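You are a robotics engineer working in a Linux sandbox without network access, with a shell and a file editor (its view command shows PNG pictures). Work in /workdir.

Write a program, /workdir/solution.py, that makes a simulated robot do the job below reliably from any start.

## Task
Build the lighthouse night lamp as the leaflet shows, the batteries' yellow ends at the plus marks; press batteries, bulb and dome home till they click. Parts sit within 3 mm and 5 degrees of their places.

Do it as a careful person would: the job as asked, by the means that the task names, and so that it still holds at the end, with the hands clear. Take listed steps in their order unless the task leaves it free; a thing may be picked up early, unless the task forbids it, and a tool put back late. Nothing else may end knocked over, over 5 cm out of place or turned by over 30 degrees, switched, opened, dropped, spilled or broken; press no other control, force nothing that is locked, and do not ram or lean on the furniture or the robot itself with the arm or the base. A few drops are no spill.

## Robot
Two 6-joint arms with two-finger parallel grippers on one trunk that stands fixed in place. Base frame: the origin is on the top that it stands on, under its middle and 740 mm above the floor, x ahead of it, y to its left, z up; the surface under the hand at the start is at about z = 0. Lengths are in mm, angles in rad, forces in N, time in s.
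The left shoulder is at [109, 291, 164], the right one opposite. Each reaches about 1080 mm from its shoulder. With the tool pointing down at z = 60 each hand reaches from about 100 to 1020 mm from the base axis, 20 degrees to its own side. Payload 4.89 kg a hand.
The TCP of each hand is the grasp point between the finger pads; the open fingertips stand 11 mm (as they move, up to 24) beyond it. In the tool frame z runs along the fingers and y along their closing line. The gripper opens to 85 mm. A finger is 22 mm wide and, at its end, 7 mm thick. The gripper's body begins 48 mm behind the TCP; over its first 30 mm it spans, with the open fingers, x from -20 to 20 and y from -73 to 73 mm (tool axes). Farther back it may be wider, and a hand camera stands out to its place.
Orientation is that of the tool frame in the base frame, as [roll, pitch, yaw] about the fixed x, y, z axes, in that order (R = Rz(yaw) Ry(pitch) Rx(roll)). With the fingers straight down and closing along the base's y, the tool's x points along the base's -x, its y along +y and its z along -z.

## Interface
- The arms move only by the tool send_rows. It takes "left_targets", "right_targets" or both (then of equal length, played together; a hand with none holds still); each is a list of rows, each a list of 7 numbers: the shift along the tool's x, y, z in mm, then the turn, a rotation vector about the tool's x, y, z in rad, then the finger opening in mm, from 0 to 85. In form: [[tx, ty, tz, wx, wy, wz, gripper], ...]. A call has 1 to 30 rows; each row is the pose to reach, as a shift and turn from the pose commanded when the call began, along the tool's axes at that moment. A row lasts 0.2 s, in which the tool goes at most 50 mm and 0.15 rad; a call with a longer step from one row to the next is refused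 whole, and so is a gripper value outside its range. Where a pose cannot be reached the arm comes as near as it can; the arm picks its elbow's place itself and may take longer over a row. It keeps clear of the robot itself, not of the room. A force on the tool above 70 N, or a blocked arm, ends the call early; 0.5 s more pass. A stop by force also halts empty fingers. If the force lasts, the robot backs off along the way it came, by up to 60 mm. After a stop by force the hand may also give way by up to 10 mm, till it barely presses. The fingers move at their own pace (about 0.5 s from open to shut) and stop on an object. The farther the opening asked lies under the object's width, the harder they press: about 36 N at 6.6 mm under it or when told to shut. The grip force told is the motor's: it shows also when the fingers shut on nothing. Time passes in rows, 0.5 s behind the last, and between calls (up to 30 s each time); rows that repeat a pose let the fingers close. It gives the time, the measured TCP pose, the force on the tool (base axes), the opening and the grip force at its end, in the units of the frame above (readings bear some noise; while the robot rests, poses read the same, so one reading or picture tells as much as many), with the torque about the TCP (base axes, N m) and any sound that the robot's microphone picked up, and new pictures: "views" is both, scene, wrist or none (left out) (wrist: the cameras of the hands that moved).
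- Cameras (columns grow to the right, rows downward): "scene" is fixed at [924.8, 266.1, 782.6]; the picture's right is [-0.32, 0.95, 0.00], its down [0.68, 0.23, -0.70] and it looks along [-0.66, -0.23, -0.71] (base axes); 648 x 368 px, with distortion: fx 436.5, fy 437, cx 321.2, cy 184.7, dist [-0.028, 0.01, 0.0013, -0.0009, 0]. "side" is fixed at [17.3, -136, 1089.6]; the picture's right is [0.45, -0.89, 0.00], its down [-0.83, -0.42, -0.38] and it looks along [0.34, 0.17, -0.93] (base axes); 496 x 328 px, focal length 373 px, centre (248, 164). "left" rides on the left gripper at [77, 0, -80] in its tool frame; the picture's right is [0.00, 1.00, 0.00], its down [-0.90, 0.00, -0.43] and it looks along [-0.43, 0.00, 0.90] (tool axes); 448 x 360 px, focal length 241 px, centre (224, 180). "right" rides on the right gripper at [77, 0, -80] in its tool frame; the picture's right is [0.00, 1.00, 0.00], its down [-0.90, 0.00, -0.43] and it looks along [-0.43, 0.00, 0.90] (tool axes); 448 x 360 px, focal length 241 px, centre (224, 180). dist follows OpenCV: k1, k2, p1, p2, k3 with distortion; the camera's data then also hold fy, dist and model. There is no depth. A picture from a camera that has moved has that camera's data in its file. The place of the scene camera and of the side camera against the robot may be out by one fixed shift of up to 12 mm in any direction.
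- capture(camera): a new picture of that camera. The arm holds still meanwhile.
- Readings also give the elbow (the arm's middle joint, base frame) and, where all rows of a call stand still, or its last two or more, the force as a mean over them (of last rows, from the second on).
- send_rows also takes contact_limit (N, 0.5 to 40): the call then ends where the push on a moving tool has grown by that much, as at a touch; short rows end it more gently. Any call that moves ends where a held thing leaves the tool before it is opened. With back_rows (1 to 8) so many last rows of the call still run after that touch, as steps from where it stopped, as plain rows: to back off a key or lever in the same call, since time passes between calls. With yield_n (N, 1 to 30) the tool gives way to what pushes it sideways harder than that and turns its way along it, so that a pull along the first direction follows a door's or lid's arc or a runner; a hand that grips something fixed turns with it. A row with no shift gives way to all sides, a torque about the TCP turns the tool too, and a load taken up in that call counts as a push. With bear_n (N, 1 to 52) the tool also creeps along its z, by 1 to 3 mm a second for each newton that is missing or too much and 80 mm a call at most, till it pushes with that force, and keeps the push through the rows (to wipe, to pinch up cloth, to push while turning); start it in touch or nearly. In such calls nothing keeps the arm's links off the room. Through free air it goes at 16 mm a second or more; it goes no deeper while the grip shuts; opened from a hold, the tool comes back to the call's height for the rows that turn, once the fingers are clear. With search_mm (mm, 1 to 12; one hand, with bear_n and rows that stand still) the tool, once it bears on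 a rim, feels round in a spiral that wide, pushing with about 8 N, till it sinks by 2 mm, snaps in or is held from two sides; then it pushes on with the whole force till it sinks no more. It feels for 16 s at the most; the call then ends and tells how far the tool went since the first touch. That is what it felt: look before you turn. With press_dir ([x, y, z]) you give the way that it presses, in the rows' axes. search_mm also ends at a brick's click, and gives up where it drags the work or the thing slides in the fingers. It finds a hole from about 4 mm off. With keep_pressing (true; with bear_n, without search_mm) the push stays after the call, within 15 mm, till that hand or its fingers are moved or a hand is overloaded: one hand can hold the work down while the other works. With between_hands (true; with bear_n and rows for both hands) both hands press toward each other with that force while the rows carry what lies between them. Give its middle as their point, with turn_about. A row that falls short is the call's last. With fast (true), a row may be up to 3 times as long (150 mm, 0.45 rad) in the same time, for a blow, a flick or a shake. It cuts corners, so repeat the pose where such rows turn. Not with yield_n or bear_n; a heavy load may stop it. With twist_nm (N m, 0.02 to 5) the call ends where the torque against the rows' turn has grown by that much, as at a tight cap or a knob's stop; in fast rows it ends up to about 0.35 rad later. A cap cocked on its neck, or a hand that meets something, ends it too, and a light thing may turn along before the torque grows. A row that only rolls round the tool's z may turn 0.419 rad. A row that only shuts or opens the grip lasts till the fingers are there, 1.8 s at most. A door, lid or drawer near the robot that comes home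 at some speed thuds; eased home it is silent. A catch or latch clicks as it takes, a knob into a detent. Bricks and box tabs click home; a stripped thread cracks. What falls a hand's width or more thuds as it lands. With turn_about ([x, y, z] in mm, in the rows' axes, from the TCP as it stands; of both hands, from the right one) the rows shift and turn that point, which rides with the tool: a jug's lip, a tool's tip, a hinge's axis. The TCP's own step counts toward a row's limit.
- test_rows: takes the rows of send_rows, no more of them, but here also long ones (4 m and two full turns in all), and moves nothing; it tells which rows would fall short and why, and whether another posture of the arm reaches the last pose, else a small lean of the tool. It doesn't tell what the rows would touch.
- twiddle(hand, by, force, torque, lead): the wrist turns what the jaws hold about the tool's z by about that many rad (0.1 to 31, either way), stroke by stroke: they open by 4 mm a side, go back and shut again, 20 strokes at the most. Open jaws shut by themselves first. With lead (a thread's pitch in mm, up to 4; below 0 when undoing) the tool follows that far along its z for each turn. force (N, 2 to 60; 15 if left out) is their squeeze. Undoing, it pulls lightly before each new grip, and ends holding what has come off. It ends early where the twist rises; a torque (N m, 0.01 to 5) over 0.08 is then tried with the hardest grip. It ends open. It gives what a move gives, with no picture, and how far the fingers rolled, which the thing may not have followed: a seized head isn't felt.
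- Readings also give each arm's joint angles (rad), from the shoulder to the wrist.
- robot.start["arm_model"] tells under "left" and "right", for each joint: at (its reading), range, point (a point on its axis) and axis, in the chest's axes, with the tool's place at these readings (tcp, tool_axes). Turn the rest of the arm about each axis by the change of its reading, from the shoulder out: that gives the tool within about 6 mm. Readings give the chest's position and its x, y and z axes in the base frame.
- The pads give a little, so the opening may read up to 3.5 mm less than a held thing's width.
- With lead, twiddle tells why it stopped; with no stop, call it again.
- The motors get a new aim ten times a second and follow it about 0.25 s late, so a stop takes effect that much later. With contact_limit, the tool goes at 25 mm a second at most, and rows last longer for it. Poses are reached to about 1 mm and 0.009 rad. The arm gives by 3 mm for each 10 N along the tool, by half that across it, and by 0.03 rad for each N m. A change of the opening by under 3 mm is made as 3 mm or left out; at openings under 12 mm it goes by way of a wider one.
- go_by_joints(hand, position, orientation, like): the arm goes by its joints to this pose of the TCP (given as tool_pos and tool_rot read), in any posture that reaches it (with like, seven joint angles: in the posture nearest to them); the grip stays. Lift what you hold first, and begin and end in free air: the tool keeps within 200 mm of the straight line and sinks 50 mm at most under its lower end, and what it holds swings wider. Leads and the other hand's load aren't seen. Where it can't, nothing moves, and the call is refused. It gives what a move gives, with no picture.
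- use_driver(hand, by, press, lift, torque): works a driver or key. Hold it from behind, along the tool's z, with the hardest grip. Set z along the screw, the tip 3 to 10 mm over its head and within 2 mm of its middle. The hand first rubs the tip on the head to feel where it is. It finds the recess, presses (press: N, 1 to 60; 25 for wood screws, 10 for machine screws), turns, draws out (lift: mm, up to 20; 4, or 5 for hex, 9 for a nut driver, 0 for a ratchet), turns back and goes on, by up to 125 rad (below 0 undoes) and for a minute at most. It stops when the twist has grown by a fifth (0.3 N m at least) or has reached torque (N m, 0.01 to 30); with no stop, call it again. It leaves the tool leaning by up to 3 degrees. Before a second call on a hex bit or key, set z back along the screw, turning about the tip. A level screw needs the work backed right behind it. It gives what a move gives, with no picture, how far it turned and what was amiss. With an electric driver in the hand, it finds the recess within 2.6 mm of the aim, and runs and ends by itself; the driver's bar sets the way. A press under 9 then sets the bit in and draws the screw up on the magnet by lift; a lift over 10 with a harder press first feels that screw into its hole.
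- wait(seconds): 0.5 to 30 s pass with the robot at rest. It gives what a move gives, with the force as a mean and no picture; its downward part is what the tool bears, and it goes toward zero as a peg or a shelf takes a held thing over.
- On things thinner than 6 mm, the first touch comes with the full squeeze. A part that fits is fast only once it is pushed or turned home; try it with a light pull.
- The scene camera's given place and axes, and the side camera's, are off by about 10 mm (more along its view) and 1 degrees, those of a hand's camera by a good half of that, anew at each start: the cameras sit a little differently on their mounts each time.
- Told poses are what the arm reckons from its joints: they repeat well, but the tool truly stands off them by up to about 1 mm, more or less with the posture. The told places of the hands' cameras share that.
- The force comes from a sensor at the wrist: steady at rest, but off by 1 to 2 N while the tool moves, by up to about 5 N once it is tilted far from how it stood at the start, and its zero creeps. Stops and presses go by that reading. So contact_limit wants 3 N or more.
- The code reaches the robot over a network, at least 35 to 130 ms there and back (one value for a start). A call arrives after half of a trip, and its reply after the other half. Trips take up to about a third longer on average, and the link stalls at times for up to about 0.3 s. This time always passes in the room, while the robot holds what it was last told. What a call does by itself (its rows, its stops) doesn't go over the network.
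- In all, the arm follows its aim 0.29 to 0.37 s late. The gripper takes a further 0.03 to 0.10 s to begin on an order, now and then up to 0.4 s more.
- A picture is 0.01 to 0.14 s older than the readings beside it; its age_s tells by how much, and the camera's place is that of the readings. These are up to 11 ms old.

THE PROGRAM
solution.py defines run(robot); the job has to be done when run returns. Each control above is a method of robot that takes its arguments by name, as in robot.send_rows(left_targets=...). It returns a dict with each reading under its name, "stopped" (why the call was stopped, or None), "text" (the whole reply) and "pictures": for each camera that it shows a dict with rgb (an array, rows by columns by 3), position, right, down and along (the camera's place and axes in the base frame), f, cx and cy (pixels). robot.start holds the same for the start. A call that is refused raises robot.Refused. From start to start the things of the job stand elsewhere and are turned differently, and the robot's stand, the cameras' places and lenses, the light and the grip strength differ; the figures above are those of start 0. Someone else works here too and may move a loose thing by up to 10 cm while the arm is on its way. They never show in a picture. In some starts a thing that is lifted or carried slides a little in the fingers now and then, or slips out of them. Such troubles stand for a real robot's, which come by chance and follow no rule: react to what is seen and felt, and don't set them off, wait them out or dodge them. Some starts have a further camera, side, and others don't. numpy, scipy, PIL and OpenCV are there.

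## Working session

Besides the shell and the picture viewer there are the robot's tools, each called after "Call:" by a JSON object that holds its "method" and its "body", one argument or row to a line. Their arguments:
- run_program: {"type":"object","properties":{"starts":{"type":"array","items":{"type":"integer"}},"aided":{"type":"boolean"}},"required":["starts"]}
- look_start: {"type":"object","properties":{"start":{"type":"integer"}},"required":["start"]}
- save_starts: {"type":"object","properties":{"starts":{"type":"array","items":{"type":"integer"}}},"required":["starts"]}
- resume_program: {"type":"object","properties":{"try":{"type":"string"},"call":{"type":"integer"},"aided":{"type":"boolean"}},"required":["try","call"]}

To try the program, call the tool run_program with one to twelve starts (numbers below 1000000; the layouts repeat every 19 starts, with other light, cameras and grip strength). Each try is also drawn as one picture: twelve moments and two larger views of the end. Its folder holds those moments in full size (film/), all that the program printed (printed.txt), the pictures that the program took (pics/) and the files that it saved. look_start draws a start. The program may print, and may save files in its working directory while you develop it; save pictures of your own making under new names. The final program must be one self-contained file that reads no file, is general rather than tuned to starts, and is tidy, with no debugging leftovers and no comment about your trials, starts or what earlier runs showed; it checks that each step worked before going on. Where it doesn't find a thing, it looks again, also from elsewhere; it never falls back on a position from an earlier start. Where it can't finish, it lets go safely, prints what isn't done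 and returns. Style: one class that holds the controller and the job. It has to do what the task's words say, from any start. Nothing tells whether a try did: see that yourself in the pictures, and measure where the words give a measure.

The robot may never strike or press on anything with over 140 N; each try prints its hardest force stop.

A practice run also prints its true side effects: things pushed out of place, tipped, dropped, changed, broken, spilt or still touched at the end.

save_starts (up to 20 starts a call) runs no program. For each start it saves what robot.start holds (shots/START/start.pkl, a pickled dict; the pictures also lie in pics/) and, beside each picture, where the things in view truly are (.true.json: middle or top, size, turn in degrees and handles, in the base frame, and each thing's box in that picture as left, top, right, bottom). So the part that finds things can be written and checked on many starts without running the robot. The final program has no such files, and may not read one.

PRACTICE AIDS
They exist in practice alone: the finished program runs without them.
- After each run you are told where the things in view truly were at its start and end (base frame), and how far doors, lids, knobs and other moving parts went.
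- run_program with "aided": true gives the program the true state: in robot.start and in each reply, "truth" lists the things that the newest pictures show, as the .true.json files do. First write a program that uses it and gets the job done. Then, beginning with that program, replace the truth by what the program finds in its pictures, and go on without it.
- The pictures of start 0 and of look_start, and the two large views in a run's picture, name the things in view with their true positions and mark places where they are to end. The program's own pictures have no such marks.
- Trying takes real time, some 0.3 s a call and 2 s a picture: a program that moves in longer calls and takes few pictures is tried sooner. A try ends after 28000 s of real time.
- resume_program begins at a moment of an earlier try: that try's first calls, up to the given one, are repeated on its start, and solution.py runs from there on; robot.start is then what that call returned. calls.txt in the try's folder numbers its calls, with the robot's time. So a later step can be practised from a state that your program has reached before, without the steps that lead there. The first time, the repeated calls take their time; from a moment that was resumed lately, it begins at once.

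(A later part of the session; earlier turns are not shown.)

```bash
cd /workdir && cat src/40_vision.py src/45_search.py
```

```text
# ---------------------------------------------------------------------------- seeing


def likeness(colour, rgb):
    """How much pixels look like a colour: above 0 they pass for it, and 1 is a clear step."""
    red, green, blue = np.moveaxis(rgb, -1, 0) + 6
    total = red + green + blue
    if colour == "red":
        return ((red - green - 1.2 * np.maximum(green - blue, 0)) / total - 0.05) / 0.06
    if colour == "green":
        return ((green - np.maximum(red, blue)) / total - 0.01) / 0.04
    if colour == "yellow":
        return ((green - blue - 0.7 * np.maximum(red - green, 0)) / total - 0.085) / 0.05
    if colour == "blue":
        return ((blue - red) / total - 0.11) / 0.05
    if colour == "brown":
        return (red - blue) / total / 0.04
    tint = np.abs(red - blue) / total
    if colour == "white":
        return (np.log(blue / 70) - 2.5 * tint) / 0.15
    if colour == "glass":
        return (np.log(blue / 55) - 3.5 * np.abs(red - 0.9 * blue) / total) / 0.12
    if colour == "black":
        return (np.log(190 / np.maximum(red, blue)) - 1.5 * tint) / 0.15
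    return (0.085 - tint) / 0.04


def ramp(values):
    return np.clip(0.5 + 0.5 * values, 0, 1)


def project(view, points):
    """The pixels of points given in the camera's frame."""
    return points[:, :2] / np.maximum(points[:, 2:], 1) * view.focal + view.middle


def pixels_at(image, places):
    return cv2.remap(image, places.astype(np.float32), None, cv2.INTER_LINEAR, borderMode=cv2.BORDER_REPLICATE)


def cast(shape, origin, rays):
    """Where rays from one origin first meet a shape, in rays' lengths, and on which of its pieces."""
    if not len(shape.planes):
        return np.full(len(rays), np.inf), np.zeros(len(rays), int)
    slope = rays.astype(np.float32) @ shape.planes[:, :3].T
    reach = -(shape.planes @ np.append(origin, 1).astype(np.float32)) / np.where(slope == 0, 1e-9, slope)
    enter = np.maximum.reduceat(np.where(slope < 0, reach, -np.inf), shape.firsts, axis=1)
    leave = np.minimum.reduceat(np.where(slope < 0, np.inf, reach), shape.firsts, axis=1)
    enter[(enter > leave) | (leave < 0)] = np.inf
    return enter.min(1), shape.opaque[enter.argmin(1)]


def screened(view, points, others):
    """Which points of the base frame the robot or other things hide from a view."""
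    eye = view.camera[:3, 3]
    rays = points - eye
    lengths = np.linalg.norm(rays, axis=1)
    balls = view.balls[:, :3] - eye
    along = np.clip(unit(rays) @ balls.T, 0, lengths[:, None])
    hidden = ((balls ** 2).sum(1) - 2 * along * (unit(rays) @ balls.T) + along ** 2 < view.balls[:, 3] ** 2).any(1)
    for other in others + view.carried:
        middle = carry(other.frame, other.shape.middle) - eye
        nearest = np.clip(rays @ middle / lengths ** 2, 0, 1)[:, None] * rays
        near = ~hidden & (np.linalg.norm(nearest - middle, axis=1) < other.shape.radius)
        if near.any():
            reach = cast(other.shape, carry(inverse(other.frame), eye), rays[near] @ other.frame[:3, :3])[0]
            hidden[near] = (1 - reach) * lengths[near] > 2.5
    return hidden


def outline(shape, frame, view, others, fineness=11):
    """Points on the edges that a shape shows in a view, or None if it shows too few."""
    local = inverse(view.camera) @ frame
    middle = carry(local, shape.middle)
    if middle[2] < 30:
        return None
    corners = carry(local, shape.points)
    flat = project(view, corners).astype(np.float32)
    step = np.clip(shape.radius * view.focal / middle[2], 22, 55) / fineness
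    loops = [first + cv2.convexHull(flat[first:last], returnPoints=False)[:, 0] for first, last in shape.spans]
    starts, ends = np.concatenate(loops), np.concatenate([np.roll(loop, -1) for loop in loops])
    sides = flat[ends] - flat[starts]
    lengths = np.minimum(np.linalg.norm(sides, axis=1), 900) * (np.minimum(corners[starts, 2], corners[ends, 2]) > 20)
    marks = np.arange(step / 2, lengths.sum(), step)
    side = np.minimum(np.searchsorted(np.cumsum(lengths), marks), len(lengths) - 1)
    share = ((np.cumsum(lengths)[side] - marks) / (lengths[side] + 1e-9))[:, None]
    points = shape.points[starts[side]] * share + shape.points[ends[side]] * (1 - share)
    piece = np.repeat(np.arange(len(loops)), [len(loop) for loop in loops])[side]
    normals = unit(sides[side] @ np.array([[0.0, -1.0], [1.0, 0.0]]))
    seen = carry(local, points)
    places = project(view, seen)
    beside = np.column_stack([(places + 0.6 * normals - view.middle) / view.focal, np.ones(len(places))])
    reach, behind = cast(shape, inverse(local)[:3, 3], beside @ local[:3, :3])
    open_to_view = reach > seen[:, 2] - 1.5
    keep = open_to_view & np.all((places > 4) & (places < np.array(view.image.shape[1::-1]) - 5), axis=1)
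    if keep.sum() >= 8:
        keep[keep] = ~screened(view, carry(frame, points[keep]), others)
    if keep.sum() < 8:
        return None
    inner, outer = shape.colours[piece], np.where(np.isfinite(reach), shape.colours[behind], "")
    hollow = shape.hollow[piece]
    weights = np.where((inner == outer) | shape.faint[piece], 0.3, 1.0)
    return Record(points=points[keep], places=places[keep], normals=(normals * np.where(hollow, -1, 1)[:, None])[keep],
                  inner=inner[keep], outer=outer[keep], weights=weights[keep], view=view,
                  share=weights[keep].sum() / weights[open_to_view].sum())


def match(edges, reach):
    """Looks across each edge for the step of colour that it should show, up to so many pixels off."""
    offsets = np.arange(-np.ceil(reach) - 3, np.ceil(reach) + 3.1, 0.5)
    strip = pixels_at(edges.view.image, edges.places[:, None] + offsets[:, None] * edges.normals[:, None])
    change = strip[:, 5:-3] - strip[:, 3:-5]
    light = change.mean(-1, keepdims=True)
    steps = np.sqrt(light[..., 0] ** 2 + 1.5 * ((change - light) ** 2).sum(-1)) / (strip[:, 4:-4].mean(-1) + 40)
    inside, outside, offsets = strip[:, 1:-7], strip[:, 7:-1], offsets[4:-4]
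    fitting = np.ones_like(steps)
    for colour in set(edges.inner):
        chosen = edges.inner == colour
        ours, theirs = likeness(colour, inside[chosen]), likeness(colour, outside[chosen])
        stands_out = ramp(2 * (ours - theirs) - 0.4)
        stands_out[(edges.outer[chosen] == colour) | (colour in ("grey", "brown"))] = 1
        fitting[chosen] = ramp(ours + 0.5) * stands_out
    before, here, after = steps[:, :-2], steps[:, 1:-1], steps[:, 2:]
    merit = (here >= before) * (here > after) * fitting[:, 1:-1] * here ** 2 / (here ** 2 + 0.035 ** 2)
    best = (merit * np.sqrt(here) * np.exp(-0.5 * (offsets[1:-1] / (0.8 * reach)) ** 2)).argmax(1)
    row = np.arange(len(best))
    a, b, c = before[row, best], here[row, best], after[row, best]
    edges.offsets = offsets[1:-1][best] + np.clip(0.25 * (c - a) / (2 * b - a - c + 1e-9), -0.3, 0.3)
    edges.merits = merit[row, best]
    edges.goals = edges.places + edges.offsets[:, None] * edges.normals
    return edges


def pulls(edges, frame, camera, reach):
    """Each edge's miss in pixels, its weight, and how the miss changes as the point moves (base axes)."""
    view, seen = edges.view, carry(inverse(camera) @ frame, edges.points)
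    misses = ((project(view, seen) - edges.goals) * edges.normals).sum(1)
    slopes = np.column_stack([edges.normals, -(edges.normals * seen[:, :2]).sum(1) / seen[:, 2]]) * view.focal / seen[:, 2:]
    weights = edges.weights * edges.merits / (1 + (misses / (0.3 + 0.35 * reach)) ** 2) ** 2 / (0.5 + 0.2 * reach) ** 2
    return misses, weights, slopes @ camera[:3, :3].T


def support(edges):
    """The share of the edges that lie on a fitting step of colour."""
    return float(edges.weights @ (edges.merits * np.exp(-0.5 * (edges.offsets / 0.9) ** 2)) / edges.weights.sum())


def fit(shape, frame, views, others, slack, reaches=(6, 3, 2), axes=np.eye(3)):
    """Moves a shape from a first guess till its edges lie on those of the pictures.

    slack tells how far the guess may be off, along and about the three axes.
    """
    frame, moved, stiffness = frame.copy(), np.zeros(6), np.diag(1 / np.square(slack))
    for reach in reaches:
        found = [match(edges, reach) for edges in (outline(shape, frame, view, others) for view in views) if edges]
        for _ in range(3 if found else 0):
            middle, lhs, rhs = carry(frame, shape.middle), stiffness.copy(), stiffness @ moved
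            for edges in found:
                misses, weights, slopes = pulls(edges, frame, edges.view.camera, reach)
                rows = np.hstack([slopes @ axes, np.cross(carry(frame, edges.points) - middle, slopes) @ axes])
                lhs, rhs = lhs + 0.5 * rows.T @ (rows * weights[:, None]), rhs + 0.5 * rows.T @ (weights * misses)
            change = -np.linalg.solve(lhs, rhs)
            moved += change
            frame = shift(*(middle + axes @ change[:3])) @ turn(axes @ change[3:]) @ shift(*-middle) @ frame
    return judge(shape, frame, views, others)


def judge(shape, frame, views, others):
    """A pose with how well the pictures bear it out (score) and how much of it they show (shown)."""
    found = [match(edges, 2) for edges in (outline(shape, frame, view, others) for view in views) if edges]
    shown = sum(edges.share for edges in found)
    score = sum(support(edges) * edges.share for edges in found) / max(shown, 0.4)
    return Record(frame=frame, score=score, shown=shown)


def mount_camera(shape, frame, views, lens, others, slack):
    """Fits a hand camera's mount together with the place and heading of a shape that stands level."""
    stiffness, moved = np.diag(1 / np.square([*slack, 12, 12, 15, 0.03, 0.03, 0.03])), np.zeros(9)
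    for reach in (22, 16, 12, 8, 5, 3, 2, 2):
        for view in views:
            view.camera = view.tool @ lens
        found = [match(edges, reach) for edges in (outline(shape, frame, view, others) for view in views) if edges]
        for _ in range(4):
            lhs, rhs = stiffness.copy(), stiffness @ moved
            for edges in found:
                camera, points = edges.view.tool @ lens, carry(frame, edges.points)
                misses, weights, slopes = pulls(edges, frame, camera, reach)
                rows = np.hstack([slopes[:, :2], np.cross(points - frame[:3, 3], slopes)[:, 2:], -slopes @ camera[:3, :3],
                                  -np.cross(points - camera[:3, 3], slopes) @ camera[:3, :3]])
                lhs, rhs = lhs + rows.T @ (rows * weights[:, None]), rhs + rows.T @ (weights * misses)
            change = -np.linalg.solve(lhs, rhs)
            moved += change
            frame = shift(change[0], change[1], 0) @ frame @ turn(Z * change[2])
            lens = lens @ shift(*change[3:6]) @ turn(change[6:])
    for view in views:
        view.camera = view.tool @ lens
    return frame, lens


# ---------------------------------------------------------------------------- finding things

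WORK_LOW, WORK_HIGH = np.array([-20.0, -640.0]), np.array([640.0, 640.0])


def ground(base, points):
    """The height at which a part rests on the table, the board, the base or in the bulb's holder."""
    local = carry(inverse(base), points)[..., :2]
    x, y = np.moveaxis(np.abs(local), -1, 0)
    island = 6.4 * ((x < 125) & (y < 85)) + 13.6 * ((x < 106) & (y < 72))
    return BOARD_TOP * ((x < 390) & (y < 140)) + island + HOLDER_SEAT * (np.linalg.norm(local - HOLDER_AT, axis=-1) < 6)


def covered(view, things):
    """Which pixels of a picture some things cover."""
    mask = np.zeros(view.image.shape[:2], np.uint8)
    for thing in things:
        corners = carry(inverse(view.camera) @ thing.frame, thing.shape.points)
        for first, last in thing.shape.spans:
            ahead = corners[first:last][corners[first:last, 2] > 5]
            if len(ahead) > 2:
                cv2.fillConvexPoly(mask, cv2.convexHull(np.clip(project(view, ahead), -9999, 9999).astype(np.int32)), 1)
    return mask


def spots(kind, view, base, others, low=WORK_LOW, high=WORK_HIGH):
    """Places where a view shows a patch of a kind's colour and about its size, as (strength, place)."""
    hidden, balls = covered(view, others), carry(inverse(view.camera), view.balls[:, :3])
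    for pixel, depth, radius in zip(project(view, balls), balls[:, 2], view.balls[:, 3]):
        if depth > 1.5 * radius:
            cv2.circle(hidden, np.clip(pixel, -9999, 9999).astype(int).tolist(), int(radius * view.focal / depth), 1, -1)
    free, board = cv2.dilate(hidden, np.ones((5, 5))) == 0, covered(view, [Record(shape=BOARD_SHAPE, frame=base)]) > 0
    like = likeness(kind.colour, cv2.blur(view.image, (2, 2))).astype(np.float32)
    usual = np.zeros_like(like)
    for top in (board, ~board):
        usual[top] = np.median(like[top & free]) if (top & free).any() else 0
    patches = np.clip(like - cv2.dilate(usual, np.ones((5, 5))) - 0.6, 0, 4) * ramp(like) * free
    cell, girth = 3.0, np.median(kind.size)
    grid = np.stack(np.meshgrid(np.arange(low[0], high[0], cell), np.arange(low[1], high[1], cell), [0.0]), -1)[:, :, 0]
    grid[..., 2] = (min(girth, kind.size[2]) + BOARD_TOP) / 2
    seen = carry(inverse(view.camera), grid)
    places = project(view, seen.reshape(-1, 3)).reshape(*grid.shape[:2], 2)
    inside = np.all((places > 0) & (places < view.image.shape[1::-1]), axis=-1) & (seen[..., 2] > 40)
    patches = pixels_at(patches, places) * inside
    patches -= cv2.morphologyEx(patches, cv2.MORPH_OPEN, np.ones((int(1.6 * girth / cell + 4),) * 2))
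    response = cv2.GaussianBlur(patches, (0, 0), 0.38 * girth / cell)
    peaks = (response == cv2.dilate(response, np.ones((int(0.6 * girth / cell + 2),) * 2))) & (response > 0.25) & inside
    return list(zip(response[peaks] * np.minimum(1, 420 / seen[peaks][:, 2]), grid[peaks]))


def showing(views, point, radius, others, most=3):
    """The views that show most of a ball, and from nearest."""
    probes, ranked = point + radius * np.array([0 * X, X, -X, Y, -Y, Z / 2]), []
    for view in views:
        seen = carry(inverse(view.camera), probes)
        pixels = project(view, seen)
        good = (seen[:, 2] > 40) & np.all((pixels > 4) & (pixels < np.array(view.image.shape[1::-1]) - 4), axis=1)
        share = np.mean(good & ~screened(view, probes, others)) if good.any() else 0
        if share >= 0.5:
            ranked.append((np.linalg.norm(seen[0]) / share ** 2, view))
    ranked.sort(key=lambda entry: entry[0])
    return [view for cost, view in ranked[:most] if cost < 1.8 * ranked[0][0]]


def scale_of(view, point):
    """How many pixels a mm spans at a point."""
    return view.focal / max(carry(inverse(view.camera), point)[2], 40)


def slope_field(view, colour, blur):
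    """For each pixel, the direction in which a picture grows more like a colour."""
    if (colour, blur) not in view.fields:
        like = cv2.GaussianBlur(likeness(colour, view.image).astype(np.float32), (0, 0), 0.8 * blur)
        slope = np.dstack(np.gradient(like)[::-1]) * blur
        near = ramp(cv2.dilate(like, np.ones((4 * blur + 1,) * 2)) + 0.5)
        view.fields[colour, blur] = slope * (near / np.sqrt((slope ** 2).sum(-1) + 0.1))[..., None]
    return view.fields[colour, blur]


def sweep(shape, frame, views, spread):
    """Slides a shape over the level to where its edges suit the pictures best: (merit, pose)."""
    scales = [scale_of(view, carry(frame, shape.middle)) for view in views]
    steps = np.linspace(-spread, spread, 2 * int(spread * min(max(scales), 0.9) / 2) + 3)
    moves = np.array([(x, y, 0) for x in steps for y in steps])
    merits = np.zeros(len(moves))
    for view, scale in zip(views, scales):
        edges = outline(shape, frame, view, [], 6)
        for colour in set(edges.inner) - {"grey", "brown"} if edges else ():
            chosen = (edges.inner == colour) & (edges.outer != colour)
            if chosen.any():
                seen = carry(inverse(view.camera) @ frame, edges.points[chosen]) + (moves @ view.camera[:3, :3])[:, None]
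                places = project(view, seen.reshape(-1, 3)).reshape(len(moves), -1, 2)
                slopes = pixels_at(slope_field(view, colour, int(scale / 0.9 + 0.6) or 1), places)
                inward = -edges.normals[chosen] * edges.weights[chosen, None] * edges.share / edges.weights.sum()
                merits += np.einsum("mpk,pk->m", slopes, inward)
    return merits.max(), shift(*moves[merits.argmax()]) @ frame


def guesses(kind, point, base, rests):
    """Poses in which a part may lie about a point: at rest on the level, or leaning off the board's edge."""
    local, size = carry(inverse(base), point), kind.size.max()
    beyond = np.abs(local[:2]) - (390, 140)
    levels = set(ground(base, point + 12 * np.array([X, -X, Y, -Y])))
    edges = np.flatnonzero((beyond > -12) & (beyond < 0.6 * size) & (beyond[::-1] < 15))
    for rest in rests:
        upright = abs(rest[2, 2]) > 0.99
        span = 360 if not upright else 360 / kind.folds if kind.folds else 1
        for angle in np.arange(0, span, 12 if size > 70 else 18):
            lying = turn(Z * angle * DEG) @ rest
            yield from (shift(point[0], point[1], level) @ lying for level in levels)
            for k, lean in itertools.product(edges, (0.22,) if size > 45 else (0.25, 0.5)):
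                axis, height = np.cross(Z, base[:3, k] * np.sign(local[k])), carry(rest, kind.centre)[2]
                yield shift(point[0], point[1], height + 5) @ turn(axis * lean) @ shift(0, 0, -height) @ lying


def spot_fit(kind, point, views, base, others, rests, spread):
    """The best pose of a part near a point."""
    swept = sorted((sweep(kind.shape, guess, views[:2], spread) for guess in guesses(kind, point, base, rests)),
                   key=lambda entry: -entry[0])
    wide = 5 * max(0.8, scale_of(views[0], point))
    return max((fit(kind.shape, frame, views, others, [4, 4, 1.5, 0.07, 0.07, 0.2], (wide, 0.6 * wide, 2, 2))
                for _, frame in swept[:4]), key=lambda found: found.score)


def candidates(kind, views, base, others, rests, wanted, **region):
    """Poses in which the views may show parts of some kind, the best first."""
    size, found, tried = kind.size.max(), [], []
    for _, point in sorted((s for view in views for s in spots(kind, view, base, others, **region)), key=lambda s: -s[0]):
        sure = [carry(f.frame, kind.centre) for f in found if f.score > 0.62 and f.shown > 0.9]
        if len(sure) >= wanted or len(tried) >= 45:
            break
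        chosen = showing(views, point, 0.4 * size, others)
        if chosen and all(np.linalg.norm((point - other)[:2]) > 4 + 0.2 * size for other in tried + sure):
            tried.append(point)
            found.append(spot_fit(kind, point, chosen, base, others, rests, 8 + 0.25 * size))
            found = [f for f in found if not any(g.score > f.score and overlap(kind, f.frame, kind, g.frame) for g in found)]
    return sorted(found, key=lambda f: -f.score)


def overlap(kind, frame, other, other_frame):
    """Whether two parts could not both be where they are thought to be."""
    inner = carry(inverse(other_frame) @ frame, np.vstack([kind.centre, (kind.centre + kind.skin[::7, :3]) / 2]))
    return min(distance_to(solid, inner).min() for solid in other.solids) < 0


def settle(kind, frame, views, base, others, spread=3.0):
    """Fits a part that lies loose; if it may be at rest on the level, it is taken to be so (rest tells how)."""
    wide = max(3.0, 1.5 * spread * scale_of(views[0], frame[:3, 3]))
    free = fit(kind.shape, frame, views, others, [spread, spread, 2, 0.15, 0.15, 0.2], (wide, 0.6 * wide, 3, 2, 2))
    middle = carry(free.frame, kind.centre)
    level = ground(base, middle)
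    free.rest = None
    for number, rest in enumerate(kind.rests):
        if kind.folds in (0, 4) and number:
            spun = free.frame @ turn(Z * (np.arctan2(*free.frame[2, 1::-1]) - np.arctan2(*rest[2, 1::-1]))) \
                if abs(rest[2, 2]) < 0.99 else free.frame
        else:
            spun = max((free.frame @ turn(Z * np.pi * k) for k in range(1 + (kind.folds == 2))), key=lambda f: f[2, :3] @ rest[2, :3])
        height = level + carry(rest, kind.centre)[2]
        if angle_between(spun[2, :3], rest[2, :3]) < 8 * DEG and abs(middle[2] - height) < 4:
            flat = shift(middle[0], middle[1], height) @ swing(spun[:3, :3] @ rest[2, :3], Z) @ shift(*-middle) @ spun
            found = fit(kind.shape, flat, views, others, [3, 3, 1e-3, 1e-4, 1e-4, 0.2], (3, 2, 2))
            if found.score > free.score - 0.07:
                found.rest = number
                return found
    return free


def door_votes(frame, views, others):
    """How clearly the views show the house's door where a pose has it (above 0) or on the far wall (below 0)."""
    votes = 0.0
    for view, sign in itertools.product(views, (1, -1)):
        points = carry(frame, [(x, -30.8 * sign, z) for x in (-10, 0, 10) for z in range(5, 23, 2)])
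        pixels = project(view, carry(inverse(view.camera), points))
        shown = np.all((pixels > 2) & (pixels < np.array(view.image.shape[1::-1]) - 3), axis=1) & ~screened(view, points, others)
        shown = shown.reshape(3, -1).all(0)
        if shown.sum() >= 4 and angle_between(view.camera[:3, 3] - points[13], -sign * frame[:3, 1]) < 68 * DEG:
            red = pixels_at(view.image, pixels.reshape(3, -1, 2))[:, shown, 0] + 6
            votes += sign * np.clip(np.median(np.log(red[[0, 2]].mean(0) / red[1])) / 0.35 - 1, -1, 1)
    return votes


def misfit(kind, frame, goal):
    """How far a part is from a pose: aside, above, and in angle."""
    way = carry(frame, kind.centre) - carry(goal, kind.centre)
    angle = angle_between(frame[:3, 2], goal[:3, 2])
    if kind.folds in (1, 2):
        angle = max(angle, abs(wrap(yaw_of(inverse(goal) @ frame), 2 * np.pi / kind.folds)))
    return Record(aside=np.hypot(way[0], way[1]), above=way[2], angle=angle)


def find_base(views):
    """The base's pose from the plate's blue, or None."""
    points = []
    for view in views:
        rows, columns = np.nonzero(cv2.erode(np.uint8(likeness("blue", view.image) > 2.2), np.ones((2, 2))))
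        rays = np.column_stack([(np.column_stack([columns, rows]) - view.middle) / view.focal, np.ones(len(rows))])
        rays = rays @ view.camera[:3, :3].T
        points.append(view.camera[:3, 3] + rays * ((BOARD_TOP + 6.4 - view.camera[2, 3]) / np.minimum(rays[:, 2:], -0.1)))
    cells = np.histogram2d(*np.vstack(points)[:, 1::-1].T, [np.arange(a, b, 4.0) for a, b in zip(WORK_LOW[::-1], WORK_HIGH[::-1])])[0]
    best = (0, None)
    for yaw in np.arange(0, 180, 4) * DEG:
        stencil = np.stack(np.meshgrid(*[np.arange(-160, 161, 4.0)] * 2, [0]), -1)[:, :, 0] @ turn(Z * yaw)[:3, :3]
        plate = (np.abs(stencil[..., 0]) < 125) & (np.abs(stencil[..., 1]) < 85)
        land = (np.abs(stencil[..., 0]) < 95) & (np.abs(stencil[..., 1]) < 62)
        merits = cv2.filter2D(np.float32(cells > 0), -1, np.float32(plate * 1.3 - land * 2.0 - 0.3), borderType=cv2.BORDER_CONSTANT)
        row, column = np.unravel_index(merits.argmax(), merits.shape)
        if merits.max() > best[0]:
            best = (merits.max(), shift(*(WORK_LOW + 4.0 * np.array([column, row]) + 2), BOARD_TOP) @ turn(Z * yaw))
    if best[0] < 120:
        return None
    found = [fit(BASE_SHAPE, best[1] @ turn(Z * flip), views, [], [15, 15, 12, 0.03, 0.03, 0.06], (12, 8, 5, 3, 2))
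             for flip in (0, np.pi)]
    frame = max(found, key=lambda f: f.score).frame
    return shift(frame[0, 3], frame[1, 3], BOARD_TOP) @ turn(Z * yaw_of(frame))


def find_leaflet(views, base):
    """The pose of the leaflet, which stands behind the board and leans back."""
    guess = base @ shift(0, 169, -BOARD_TOP) @ turn(Z * np.pi / 2) @ turn(Y * 26.5 * DEG)
    sheet = shape_of([slab("white", (0, 2), (-210, 210), (0, 297))])
    tried = [fit(sheet, shift(*base[:3, 0] * aside) @ guess, views, [], [12, 25, 0.1, 0.003, 0.003, 0.04], (14, 9, 5, 3, 2))
             for aside in range(-75, 76, 25)]
    return max(tried, key=lambda found: found.score)
```

```bash
cd /workdir && cat src/48_grips.py src/50_looking.py src/60_motion.py
```

```text
# ---------------------------------------------------------------------------- ways to hold things

STEEPEST = 63 * DEG
SPINS = [turn(Z * angle * DEG) for angle in range(0, 360, 15)]


def levelled(kind, frame):
    """A pose of a round part, spun about its axis so that its y is level."""
    if kind.folds not in (0, 4) or abs(frame[2, 2]) > (0.9 if kind.folds else 0.9999):
        return frame
    return frame @ turn(Z * np.arctan2(frame[2, 1], frame[2, 0]))


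def alike(kind, frame):
    """All poses in which a part looks as it does in this one."""
    return [levelled(kind, frame) @ spin for spin in (SPINS[::len(SPINS) // kind.folds] if kind.folds else SPINS)]


def awkwardness(tool):
    """A cost for a tool that leans or closes askew; infinite if it leans too far."""
    lean = np.arccos(np.clip(-tool[2, 2], -1, 1))
    return np.inf if lean > STEEPEST or abs(tool[2, 1]) > 0.35 else (lean / 0.6) ** 2 + 0.5 * lean + 6 * abs(tool[2, 1])


def grips_on(kind, frame, skews):
    """Ways to take a part as it lies, each with the tool's pose in the part's frame (local) and a cost.

    With a skew the fingers come down turned by that angle, and their closing turns the part square to them.
    """
    for number, (height, width, line) in enumerate(kind.grips if skews == (0,) else kind.grips[:1]):
        for closing in [spin[:3, 1] for spin in SPINS] if line is None else (line, -line):
            for tilt in np.arange(0, 360, 15) * DEG:
                along = carry(turn(closing * tilt), X if closing[2] else -Z)
                axes = pose(np.column_stack([np.cross(closing, along), closing, along]))
                cost = awkwardness(frame @ axes) + (1.0 if line is Z else 0.15 * number)
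                lean = (frame @ axes)[2, 0]
                for inset, skew in itertools.product((11, 8.5, 7, 5.5, 4), skews) if np.isfinite(cost) else ():
                    # A leaning finger reaches lowest with one corner of its pad.
                    corner = np.sign(lean) * (PAD_HALF_WIDTH - inset) * (abs(lean) > 0.2)
                    span = width * np.cos(skew) + min(kind.size[2], 2 * PAD_HALF_WIDTH + width) * abs(np.sin(skew))
                    for aside in {0, corner, *((6.5, -6.5) if inset < 6 else ())}:
                        yield Record(local=shift(0, 0, height) @ axes @ shift(aside, 0, inset - fingertip(width)), width=width,
                                     span=span, skew=skew, cost=cost + 0.08 * (11 - inset) + 0.06 * abs(aside) + abs(skew))


def grip_pose(kind, frame, grip):
    """Where the tool has to be for a grip on a part."""
    middle = carry(frame, kind.centre)
    return shift(*middle) @ turn(Z * grip.skew) @ shift(*-middle) @ frame @ grip.local


# ---------------------------------------------------------------------------- the job

SURE, LIKELY = 0.6, 0.42
LOOKOUTS = np.array([(390, -370, 10), (170, -170, 10), (230, 380, 10)])
HOVER, BACK = 45.0, 55.0
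# Where a part is tried round its seat: across the fingers' closing line and along it.
PROBES = [(0, 0), (1, 0), (-1, 0), (0, 1), (0, -1), (2, 0), (0, 0), (-2, 0), (1, 1), (-1, -1), (1, -1), (-1, 1),
          (3, 0), (-3, 0), (2, 1.2), (-2, -1.2), (2, -1.2), (-2, 1.2), (0.5, 2), (-0.5, -2)]


class LampBuilder:
    """Finds the kit's parts with the hand cameras and puts the lamp together."""

    def __init__(self, robot):
        self.robot, self.reading = robot, robot.start
        self.opening = {side: OPEN for side in SIDES}
        self.gain = {side: np.ones(3, np.float32) for side in SIDES}
        self.lens = {}
        for side in SIDES:
            shot = robot.start["pictures"][side]
            camera = pose(np.column_stack([shot["right"], shot["down"], shot["along"]]), shot["position"])
            self.lens[side] = inverse(self.tool(side)) @ pose(Rotation.from_matrix(camera[:3, :3]).as_matrix(), camera[:3, 3])
        self.base = self.leaflet = self.holder = self.held = None
        self.parts = [Record(kind=kind, shape=kind.shape, frame=None, rest=None, place=None, near=None,
                             staged=False, clicked=False)
                      for kind in KIT for _ in kind.places]
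        self.shunned, self.heard_click = [], False
        self.dev_init() #DEV

    # ------------------------------------------------------------------------ what is where

    def lying(self, without=None):
        """The parts whose places are known and that no hand holds."""
        return [part for part in self.parts
                if part.frame is not None and part is not without and not (self.held and self.held.part is part)]

    def known(self, without=None):
        """The things that may hide others."""
        fixed = [Record(shape=BASE_SHAPE, frame=self.base), Record(shape=LEAFLET_SHAPE, frame=self.leaflet)]
        return fixed + self.lying(without)

    def obstacles(self, without=None):
        if self.base is None:
            return [block((250, -700, 0), (800, 700, 270))]
        solids = placed(self.base, BOARD_SOLIDS + BASE_SOLIDS) + placed(self.leaflet, LEAFLET_SOLIDS)
        return solids + [solid for part in self.lying(without) for solid in placed(part.frame, part.kind.solids)]

    def load(self, side):
        """What a hand holds, as balls in the tool frame."""
        if not self.held or self.held.side != side:
            return np.zeros((0, 4))
        points = carry(self.held.local, self.held.part.kind.skin[::3, :3])
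        return np.column_stack([points, np.ones(len(points))])

    # ------------------------------------------------------------------------ looking

    def picture(self, side):
        """A view from a hand's camera, with the parts of the robot that may stand in it."""
        self.send(side, [self.tool(side)], views="wrist")
        shot, tool, hand = self.reading["pictures"][side], self.tool(side), hand_balls(self.width(side))
        hand = hand[(hand[:, 0] < 30) & (hand[:, 2] > -110)]
        balls = [MAST, self.body_balls(OTHER[side]), self.body_balls(side)[:np.sum(LINK_OF < 4)],
                 np.column_stack([carry(tool, hand[:, :3]), hand[:, 3] + 1.2])]
        balls += [beads(SHOULDER * flip * [1, 1, 0], SHOULDER * flip, 7, 70) for flip in MIRROR.values()]
        image = cv2.GaussianBlur(shot["rgb"].astype(np.float32), (0, 0), 0.6) * self.gain[side]
        view = Record(image=image, side=side, tool=tool, camera=tool @ self.lens[side], focal=shot["f"],
                      middle=np.array([shot["cx"], shot["cy"]]) - 0.5, balls=np.vstack(balls), fields={}, carried=[])
        self.dev_view(view, shot) #DEV
        return view

    def get_bearings(self, side):
        """Finds the base, and with it how one hand's camera sits and what it takes for grey; gives the views."""
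        views, rough = [], None
        for y in (0, 220, -220):
            views += filter(None, [self.look_at((300, y, 20), 400, 75 * DEG, sides=[side], screens=False)])
            rough = find_base(views) if views else None
            if rough is not None:
                break
        if rough is None:
            raise RuntimeError("the lamp's base is nowhere to be seen")
        if self.base is None:
            self.base, self.leaflet = rough, find_leaflet(views, rough).frame
        for azimuth, distance, elevation in ((180, 215, 65), (90, 235, 60), (270, 190, 75)):
            views.append(self.look_at(carry(rough, 16 * Z), distance, elevation * DEG, sides=[side], azimuth=azimuth * DEG))
        for spot in LOOKOUTS:
            views.append(self.look_at(spot * MIRROR[side], 330, 78 * DEG, sides=[side], screens=False))
        views = list(filter(None, views))
        self.base, self.lens[side] = mount_camera(BASE_SHAPE, rough, views, self.lens[side], [], [20, 20, 0.1])
        if judge(BASE_SHAPE, self.base, views, []).score < LIKELY:
            raise RuntimeError(f"the {side} hand's camera does not show the base clearly")
        rock = carry(self.base, [(x, y, ISLAND_TOP) for x in range(-30, 0, 5) for y in range(-40, 60, 8)])
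        grey = np.median(np.vstack([pixels_at(view.image, project(view, carry(inverse(view.camera), rock))[None])[0]
                                    for view in showing(views, rock.mean(0), 40, [])]), 0)
        self.gain[side] = np.float32(grey.mean() / grey)
        for view in views:
            view.image *= self.gain[side]
        return views

    def identify(self, views, least, tumbled=False, **region):
        """Looks for the parts whose places are not known; tells whether all are known now."""
        for kind in KIT:
            missing = [part for part in self.parts if part.kind is kind and part.frame is None]
            rests = kind.rests if tumbled else [kind.rests[k] for k in kind.usual]
            found = candidates(kind, views, self.base, self.known(), rests, len(missing), **region) if missing else []
            for candidate in found:
                if missing and candidate.score >= least and self.has_room(kind, candidate.frame):
                    part = missing.pop()
                    part.frame, part.rest = candidate.frame, None
                    self.dev_part('found', part, candidate) #DEV
        return all(part.frame is not None for part in self.parts)

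    def has_room(self, kind, frame, without=None):
        return not any(overlap(kind, frame, part.kind, part.frame) for part in self.lying(without) if part.place is None)

    def comb(self, views):
        """Looks over the whole table from nearer, till all parts are known."""
        rows = [[(x, y, 10) for y in range(-480, 481, 160)][::1 - 2 * (k % 2)] for k, x in enumerate((140, 300, 450))]
        for spot in itertools.chain(*rows):
            view = self.look_at(spot, 240, 72 * DEG, screens=False)
            if view:
                views.append(view)
                if self.identify([view], SURE, tumbled=True):
                    return True
        return self.identify(views, LIKELY, tumbled=True)

    def survey(self):
        """Finds the base, the leaflet and all parts."""
        for side in SIDES:
            self.line(side, shift(0, 0, max(0, 380 - self.tool(side)[2, 3])) @ self.tool(side), 42)
        views = self.get_bearings("left") + self.get_bearings("right")
        self.leaflet, place = find_leaflet(views, self.base).frame, shift(*HOLDER_AT, 0)
        seen = showing(views, (self.base @ place)[:3, 3], 9, self.known(), 4)
        found = fit(HOLDER_SHAPE, self.base @ place, seen, [], [3, 3, 1e-3, 1e-4, 1e-4, 1e-4], (4, 3, 2))
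        self.say('holder', round(found.score, 2), len(seen), (inverse(self.base) @ found.frame)[:3, 3].round(1), self.base[:3, 3].round(1), round(np.degrees(yaw_of(self.base)), 2)) #DEV
        self.holder = Record(shape=HOLDER_SHAPE, frame=found.frame, place=inverse(self.base) @ found.frame)
        return self.identify(views, SURE) or self.identify(views, LIKELY) or self.comb(views)

    def seek(self, part, near):
        """Finds a part that is no longer where it was."""
        part.frame, views = None, []
        region = dict(low=np.maximum(near[:2] - 190, WORK_LOW), high=np.minimum(near[:2] + 190, WORK_HIGH))
        for elevation in (78, 62, 62):
            view = self.look_at((near[0], near[1], 15), 290, elevation * DEG, unlike=views, screens=False)
            views += [view] if view else []
            if view and self.identify(views, SURE if len(views) < 3 else LIKELY, tumbled=True, **region):
                return
        if not self.comb(views) and part.frame is None:
            raise RuntimeError(f"the {part.kind.name} is nowhere to be seen")

    def refit(self, part, views, thorough):
        """Brings a loose part's pose up to date; tells whether the views show it about there."""
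        kind, others = part.kind, self.known(part)
        starts = [part.frame]
        if thorough:
            starts.append(spot_fit(kind, carry(part.frame, kind.centre), views, self.base, others, kind.rests, 12).frame)
            starts += [starts[-1] @ turn(Z * np.pi)] * (kind.name == "house")
        found = max((settle(kind, start, views, self.base, others) for start in starts),
                    key=lambda f: f.score + 0.04 * (f.rest is not None))
        self.dev_part('refit' if thorough else '', part, found, views) #DEV
        if found.score < LIKELY or not self.has_room(kind, found.frame, part):
            return False
        part.frame, part.rest = found.frame, found.rest
        return True

    def locate(self, part):
        """Finds exactly how a loose part and its neighbours lie now; gives the views of it."""
        for _ in range(4):
            if part.frame is None:
                self.seek(part, self.base[:3, 3] if part.near is None else part.near)
            middle, views = carry(part.frame, part.kind.centre), []
            for elevation in (64, 48):
                view = self.look_at(middle, 110 + 0.9 * part.kind.size.max(), elevation * DEG, unlike=views, without=part)
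                views += [view] if view else []
            if views and self.refit(part, views, True):
                if (part.kind.name != "house" or self.find_door(part, views)) and self.check_neighbours(part, views):
                    return views
            else:
                self.seek(part, middle)
        raise RuntimeError(f"the {part.kind.name} cannot be made out")

    def find_door(self, house, views):
        """Turns the house's pose so that its door is where the pictures show it; tells whether they do."""
        for sign in (-1, 1, -1, None):
            votes = door_votes(house.frame, views, self.known(house))
            self.say('  door', round(votes, 2)) #DEV
            if abs(votes) > 0.6 or sign is None:
                break
            facing = np.arctan2(*(sign * house.frame[1::-1, 1]))
            views += filter(None, [self.look_at(carry(house.frame, house.kind.centre), 170, 42 * DEG, azimuth=facing, without=house)])
        if votes < 0:
            house.frame = house.frame @ turn(Z * np.pi)
        return abs(votes) > 0.3 and self.refit(house, views, False)

    def check_neighbours(self, part, views):
        """Follows up the loose parts near one; tells whether they all were where they were thought to be."""
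        for other in self.lying(part):
            middle = carry(other.frame, other.kind.centre)
            if other.place is None and np.linalg.norm(middle - part.frame[:3, 3]) < 150:
                seen = showing(views, middle, 0.4 * other.kind.size.max(), self.known(other))
                if seen and judge(other.shape, other.frame, seen, self.known(other)).shown > 0.8 \
                        and not (self.refit(other, seen, False) or self.refit(other, seen, True)):
                    self.seek(other, middle)
                    return np.linalg.norm(carry(other.frame, other.kind.centre) - middle) < 10
        return True

    # ------------------------------------------------------------------------ moving

    def tool(self, side):
        angles = Rotation.from_euler("xyz", self.reading[side + "_tool_rot"])
        return pose(angles.as_matrix(), self.reading[side + "_tool_pos"])

    def joints(self, side):
        return np.delete(self.reading[side + "_joint angles"], 2)

    def width(self, side):
        return self.reading[side + "_gripper_width"]

    def rows(self, side, poses):
        """Poses of the base frame as rows; the turns run on past a half turn."""
        now, rows, last = self.tool(side), [], np.zeros(3)
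        for goal in poses:
            spin = turn_between(now, goal)
            last = min(spin, spin - 2 * np.pi * unit(spin), key=lambda v: np.linalg.norm(v - last))
            rows.append([*carry(inverse(now), goal[:3, 3]).tolist(), *last.tolist(), self.opening[side]])
        return {side + "_targets": rows}

    def send(self, side, poses, opening=None, **options):
        """Plays poses as the rows of one call; gives the reason if it was stopped."""
        if opening is not None:
            self.opening[side] = float(np.clip(opening, 0, OPEN))
        self.reading = self.robot.send_rows(**self.rows(side, poses), **options)
        self.heard_click |= bool(re.search(r"heard:.*(snap|click)", self.reading["text"]))
        self.dev_call(side, options) #DEV
        return self.reading["stopped"]

    def in_reach(self, side, poses):
        """Asks the robot whether it would follow these poses."""
        try:
            answer = self.robot.test_rows(**self.rows(side, poses))["text"]
        except self.robot.Refused:
            return True
        if "fall short" in answer: self.dev_short(side, poses, answer) #DEV
        return "fall short" not in answer

    def play(self, side, poses, stride=42.0, **options):
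        """Follows a fine string of poses in rows as long as allowed; gives the reason if it was stopped."""
        rows, last = [], self.tool(side)
        for here, then in zip(poses, list(poses[1:]) + [None]):
            if then is None or np.linalg.norm(then[:3, 3] - last[:3, 3]) > stride \
                    or np.linalg.norm(turn_between(last, then)) > 0.13:
                rows.append(here)
                last = here
        for first in range(0, len(rows), 22):
            batch = rows[first:first + 22]
            stopped = self.send(side, batch, **options)
            if stopped:
                return stopped
            miss = inverse(self.tool(side)) @ batch[-1]
            if np.linalg.norm(miss[:3, 3]) > 7 or np.trace(miss[:3, :3]) < 1 + 2 * np.cos(0.02):
                return "fell short"
        return None

    def line(self, side, goal, stride=25.0, **options):
        return self.play(side, glide(self.tool(side), goal, min(stride / 3, 4.0))[1:], stride, **options)

    def trim(self, side, goal):
        """Takes out what a move has left of its error."""
        for _ in range(3):
            now = self.tool(side)
            if np.linalg.norm(now[:3, 3] - goal[:3, 3]) < 0.45:
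                break
            self.send(side, [pose(now[:3, :3], goal[:3, 3])])

    def set_fingers(self, side, opening):
        self.send(side, [self.tool(side)] * 2, opening)

    def body_balls(self, side):
        """The whole of one arm as balls in the base frame."""
        tools, arm = arm_at(side, self.joints(side))
        hand = np.vstack([hand_balls(self.width(side)), self.load(side)])
        return np.vstack([np.column_stack([arm[0], ARM_RADII]), np.column_stack([carry(tools[0], hand[:, :3]), hand[:, 3]])])

    def scene(self, side, without=None, parked=True):
        """What one arm must keep clear of, with the other arm where it parks or where it is."""
        other = OTHER[side]
        if parked:
            tools, arm = arm_at(other, PARKED)
            hand = beads(carry(tools[0], (0, 0, -120)), tools[0][:3, 3], 3, 100)
            balls = np.vstack([np.column_stack([arm[0], ARM_RADII]), hand])
        else:
            balls = self.body_balls(other)
        return Record(solids=self.obstacles(without), arm=balls)

    def route(self, side, goal, scene, spare):
        """Postures that lead to the goal posture with room to spare, or None."""
        start, opening, load = self.joints(side), self.width(side), self.load(side)
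        room = np.minimum([14, spare], clearance(side, [start, goal], opening, scene, load).min(0) - 1.5)

        def passable(a, b):
            way = between(a, b)
            return all(np.all(clearance(side, way[k::4], opening, scene, load) >= room) for k in (2, 0, 1, 3) if len(way) > k)

        if passable(start, goal):
            return [start, goal]
        ends = arm_at(side, [start, goal])[0]
        for height in (130, 190, 260, 340, 430):
            for back in (0, 70):
                vias = []
                for end in ends:
                    place = (end @ shift(0, 0, -back))[:3, 3]
                    vias.append(joints_for(side, pose(end[:3, :3], (place[0], place[1], max(place[2], height)))))
                for chosen in (vias[:1], vias[1:], vias):
                    path = [start, *chosen, goal]
                    if all(q is not None for q in chosen) and all(passable(a, b) for a, b in zip(path, path[1:])):
                        return path
        return grow_path(start, goal, passable)

    def travel(self, side, goal):
        """Takes an arm to a posture through free air; tells whether it got there."""
        if goal is not PARKED:
            self.park(OTHER[side])
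        scene = self.scene(side, parked=False)
        for spare in (4, 25):
            path = self.route(side, goal, scene, spare)
            if path is None:
                continue
            legs = [between(a, b, 0.005) for a, b in zip(path, path[1:]) if np.abs(a - b).max() > 0.004]
            if legs and clearance(side, np.vstack(legs)[::12], self.width(side), scene)[:, 1].min() < 25:
                marks = np.vstack([leg[np.linspace(0, len(leg) - 1, 28 // len(legs) + 1).astype(int)[1:]] for leg in legs])
                if not self.in_reach(side, arm_at(side, marks)[0]):
                    continue
            stopped = any(self.play(side, arm_at(side, leg)[0][1:]) for leg in legs)
            return not stopped and np.abs(self.joints(side) - goal).max() < 0.04
        self.say('  no route', side, self.joints(side).round(2), goal.round(2)) #DEV
        return False

    def park(self, side):
        if np.abs(self.joints(side) - PARKED).max() > 0.04 and not any(self.travel(side, PARKED) for _ in range(3)):
            raise RuntimeError(f"the {side} arm cannot get out of the way")

    def effort(self, side, joints):
        """A measure of how long it takes to get to a posture."""
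        way = np.abs(joints - self.joints(side)) * [1, 1, 1, 0.6, 0.6, 0.35]
        return way.max() + 0.8 * (np.abs(self.joints(OTHER[side]) - PARKED).max() > 0.04)

    def vantages(self, target, distance, elevation, sides=SIDES, azimuth=None, unlike=(), without=None, screens=True):
        """Postures from which a hand's camera has a free sight of a point, the best first."""
        found = []
        for side, far, tilt, around in itertools.product(sides, (1, 1.25, 1.6), (0, 12, -12, 25, -25), range(0, 360, 15)):
            if not 25 * DEG <= elevation + tilt * DEG <= 91 * DEG:
                continue
            camera = viewpoint(target, distance * far, around * DEG, elevation + tilt * DEG)
            joints = joints_for(side, camera @ inverse(self.lens[side]))
            if joints is not None:
                cost = 0.5 * self.effort(side, joints) + 3 * (far - 1) + abs(tilt) / 35
                cost += sum(4 * max(0.0, 0.8 - angle_between(camera[:3, 2], view.camera[:3, 2])) for view in unlike)
                cost += 0 if azimuth is None else 2 * abs(wrap(around * DEG - azimuth))
                found.append((cost, side, joints, camera[:3, 3]))
        scenes = {side: self.scene(side) for side in sides}
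        walls = COLUMN["left"] + COLUMN["right"]
        if screens:
            walls = walls + [solid for solid in self.obstacles(without) if top_of(solid) > target[2] + 8]
        share = np.linspace(0.12, 0.95, 25)
        for room in (14, 2):
            for _, side, joints, eye in sorted(found, key=lambda f: f[0]):
                gaps = clearance(side, joints, OPEN, scenes[side])[0]
                if gaps[0] >= 15 and gaps[1] >= room and not self.is_shunned(side, arm_at(side, joints)[0][0]):
                    sight, spread = target + share[:, None] * (eye - target), 20 * (1 - share)
                    balls = np.vstack([MAST, np.column_stack([arm_at(side, joints)[1][0], ARM_RADII])])
                    if np.all((cdist(sight, balls[:, :3]) - balls[:, 3]).min(1) > spread) \
                            and all(np.all(distance_to(solid, sight) > 0.6 * spread) for solid in walls):
                        yield side, joints

    def is_shunned(self, side, tool):
        """Whether a pose is much like one that the arm could not get to."""
        return any(side == other and np.linalg.norm(tool[:3, 3] - bad[:3, 3]) < 45 and np.linalg.norm(turn_between(tool, bad)) < 0.33
                   for other, bad in self.shunned)

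    def look_at(self, target, distance, elevation, **wishes):
        """Takes a picture of a point; None if no hand can get a sight of it."""
        for side, joints in itertools.islice(self.vantages(np.array(target, float), distance, elevation, **wishes), 12):
            if self.travel(side, joints):
                if self.width(side) < OPEN - 5:
                    self.set_fingers(side, OPEN)
                return self.picture(side)
            self.shunned.append((side, arm_at(side, joints)[0][0]))
        return None
```

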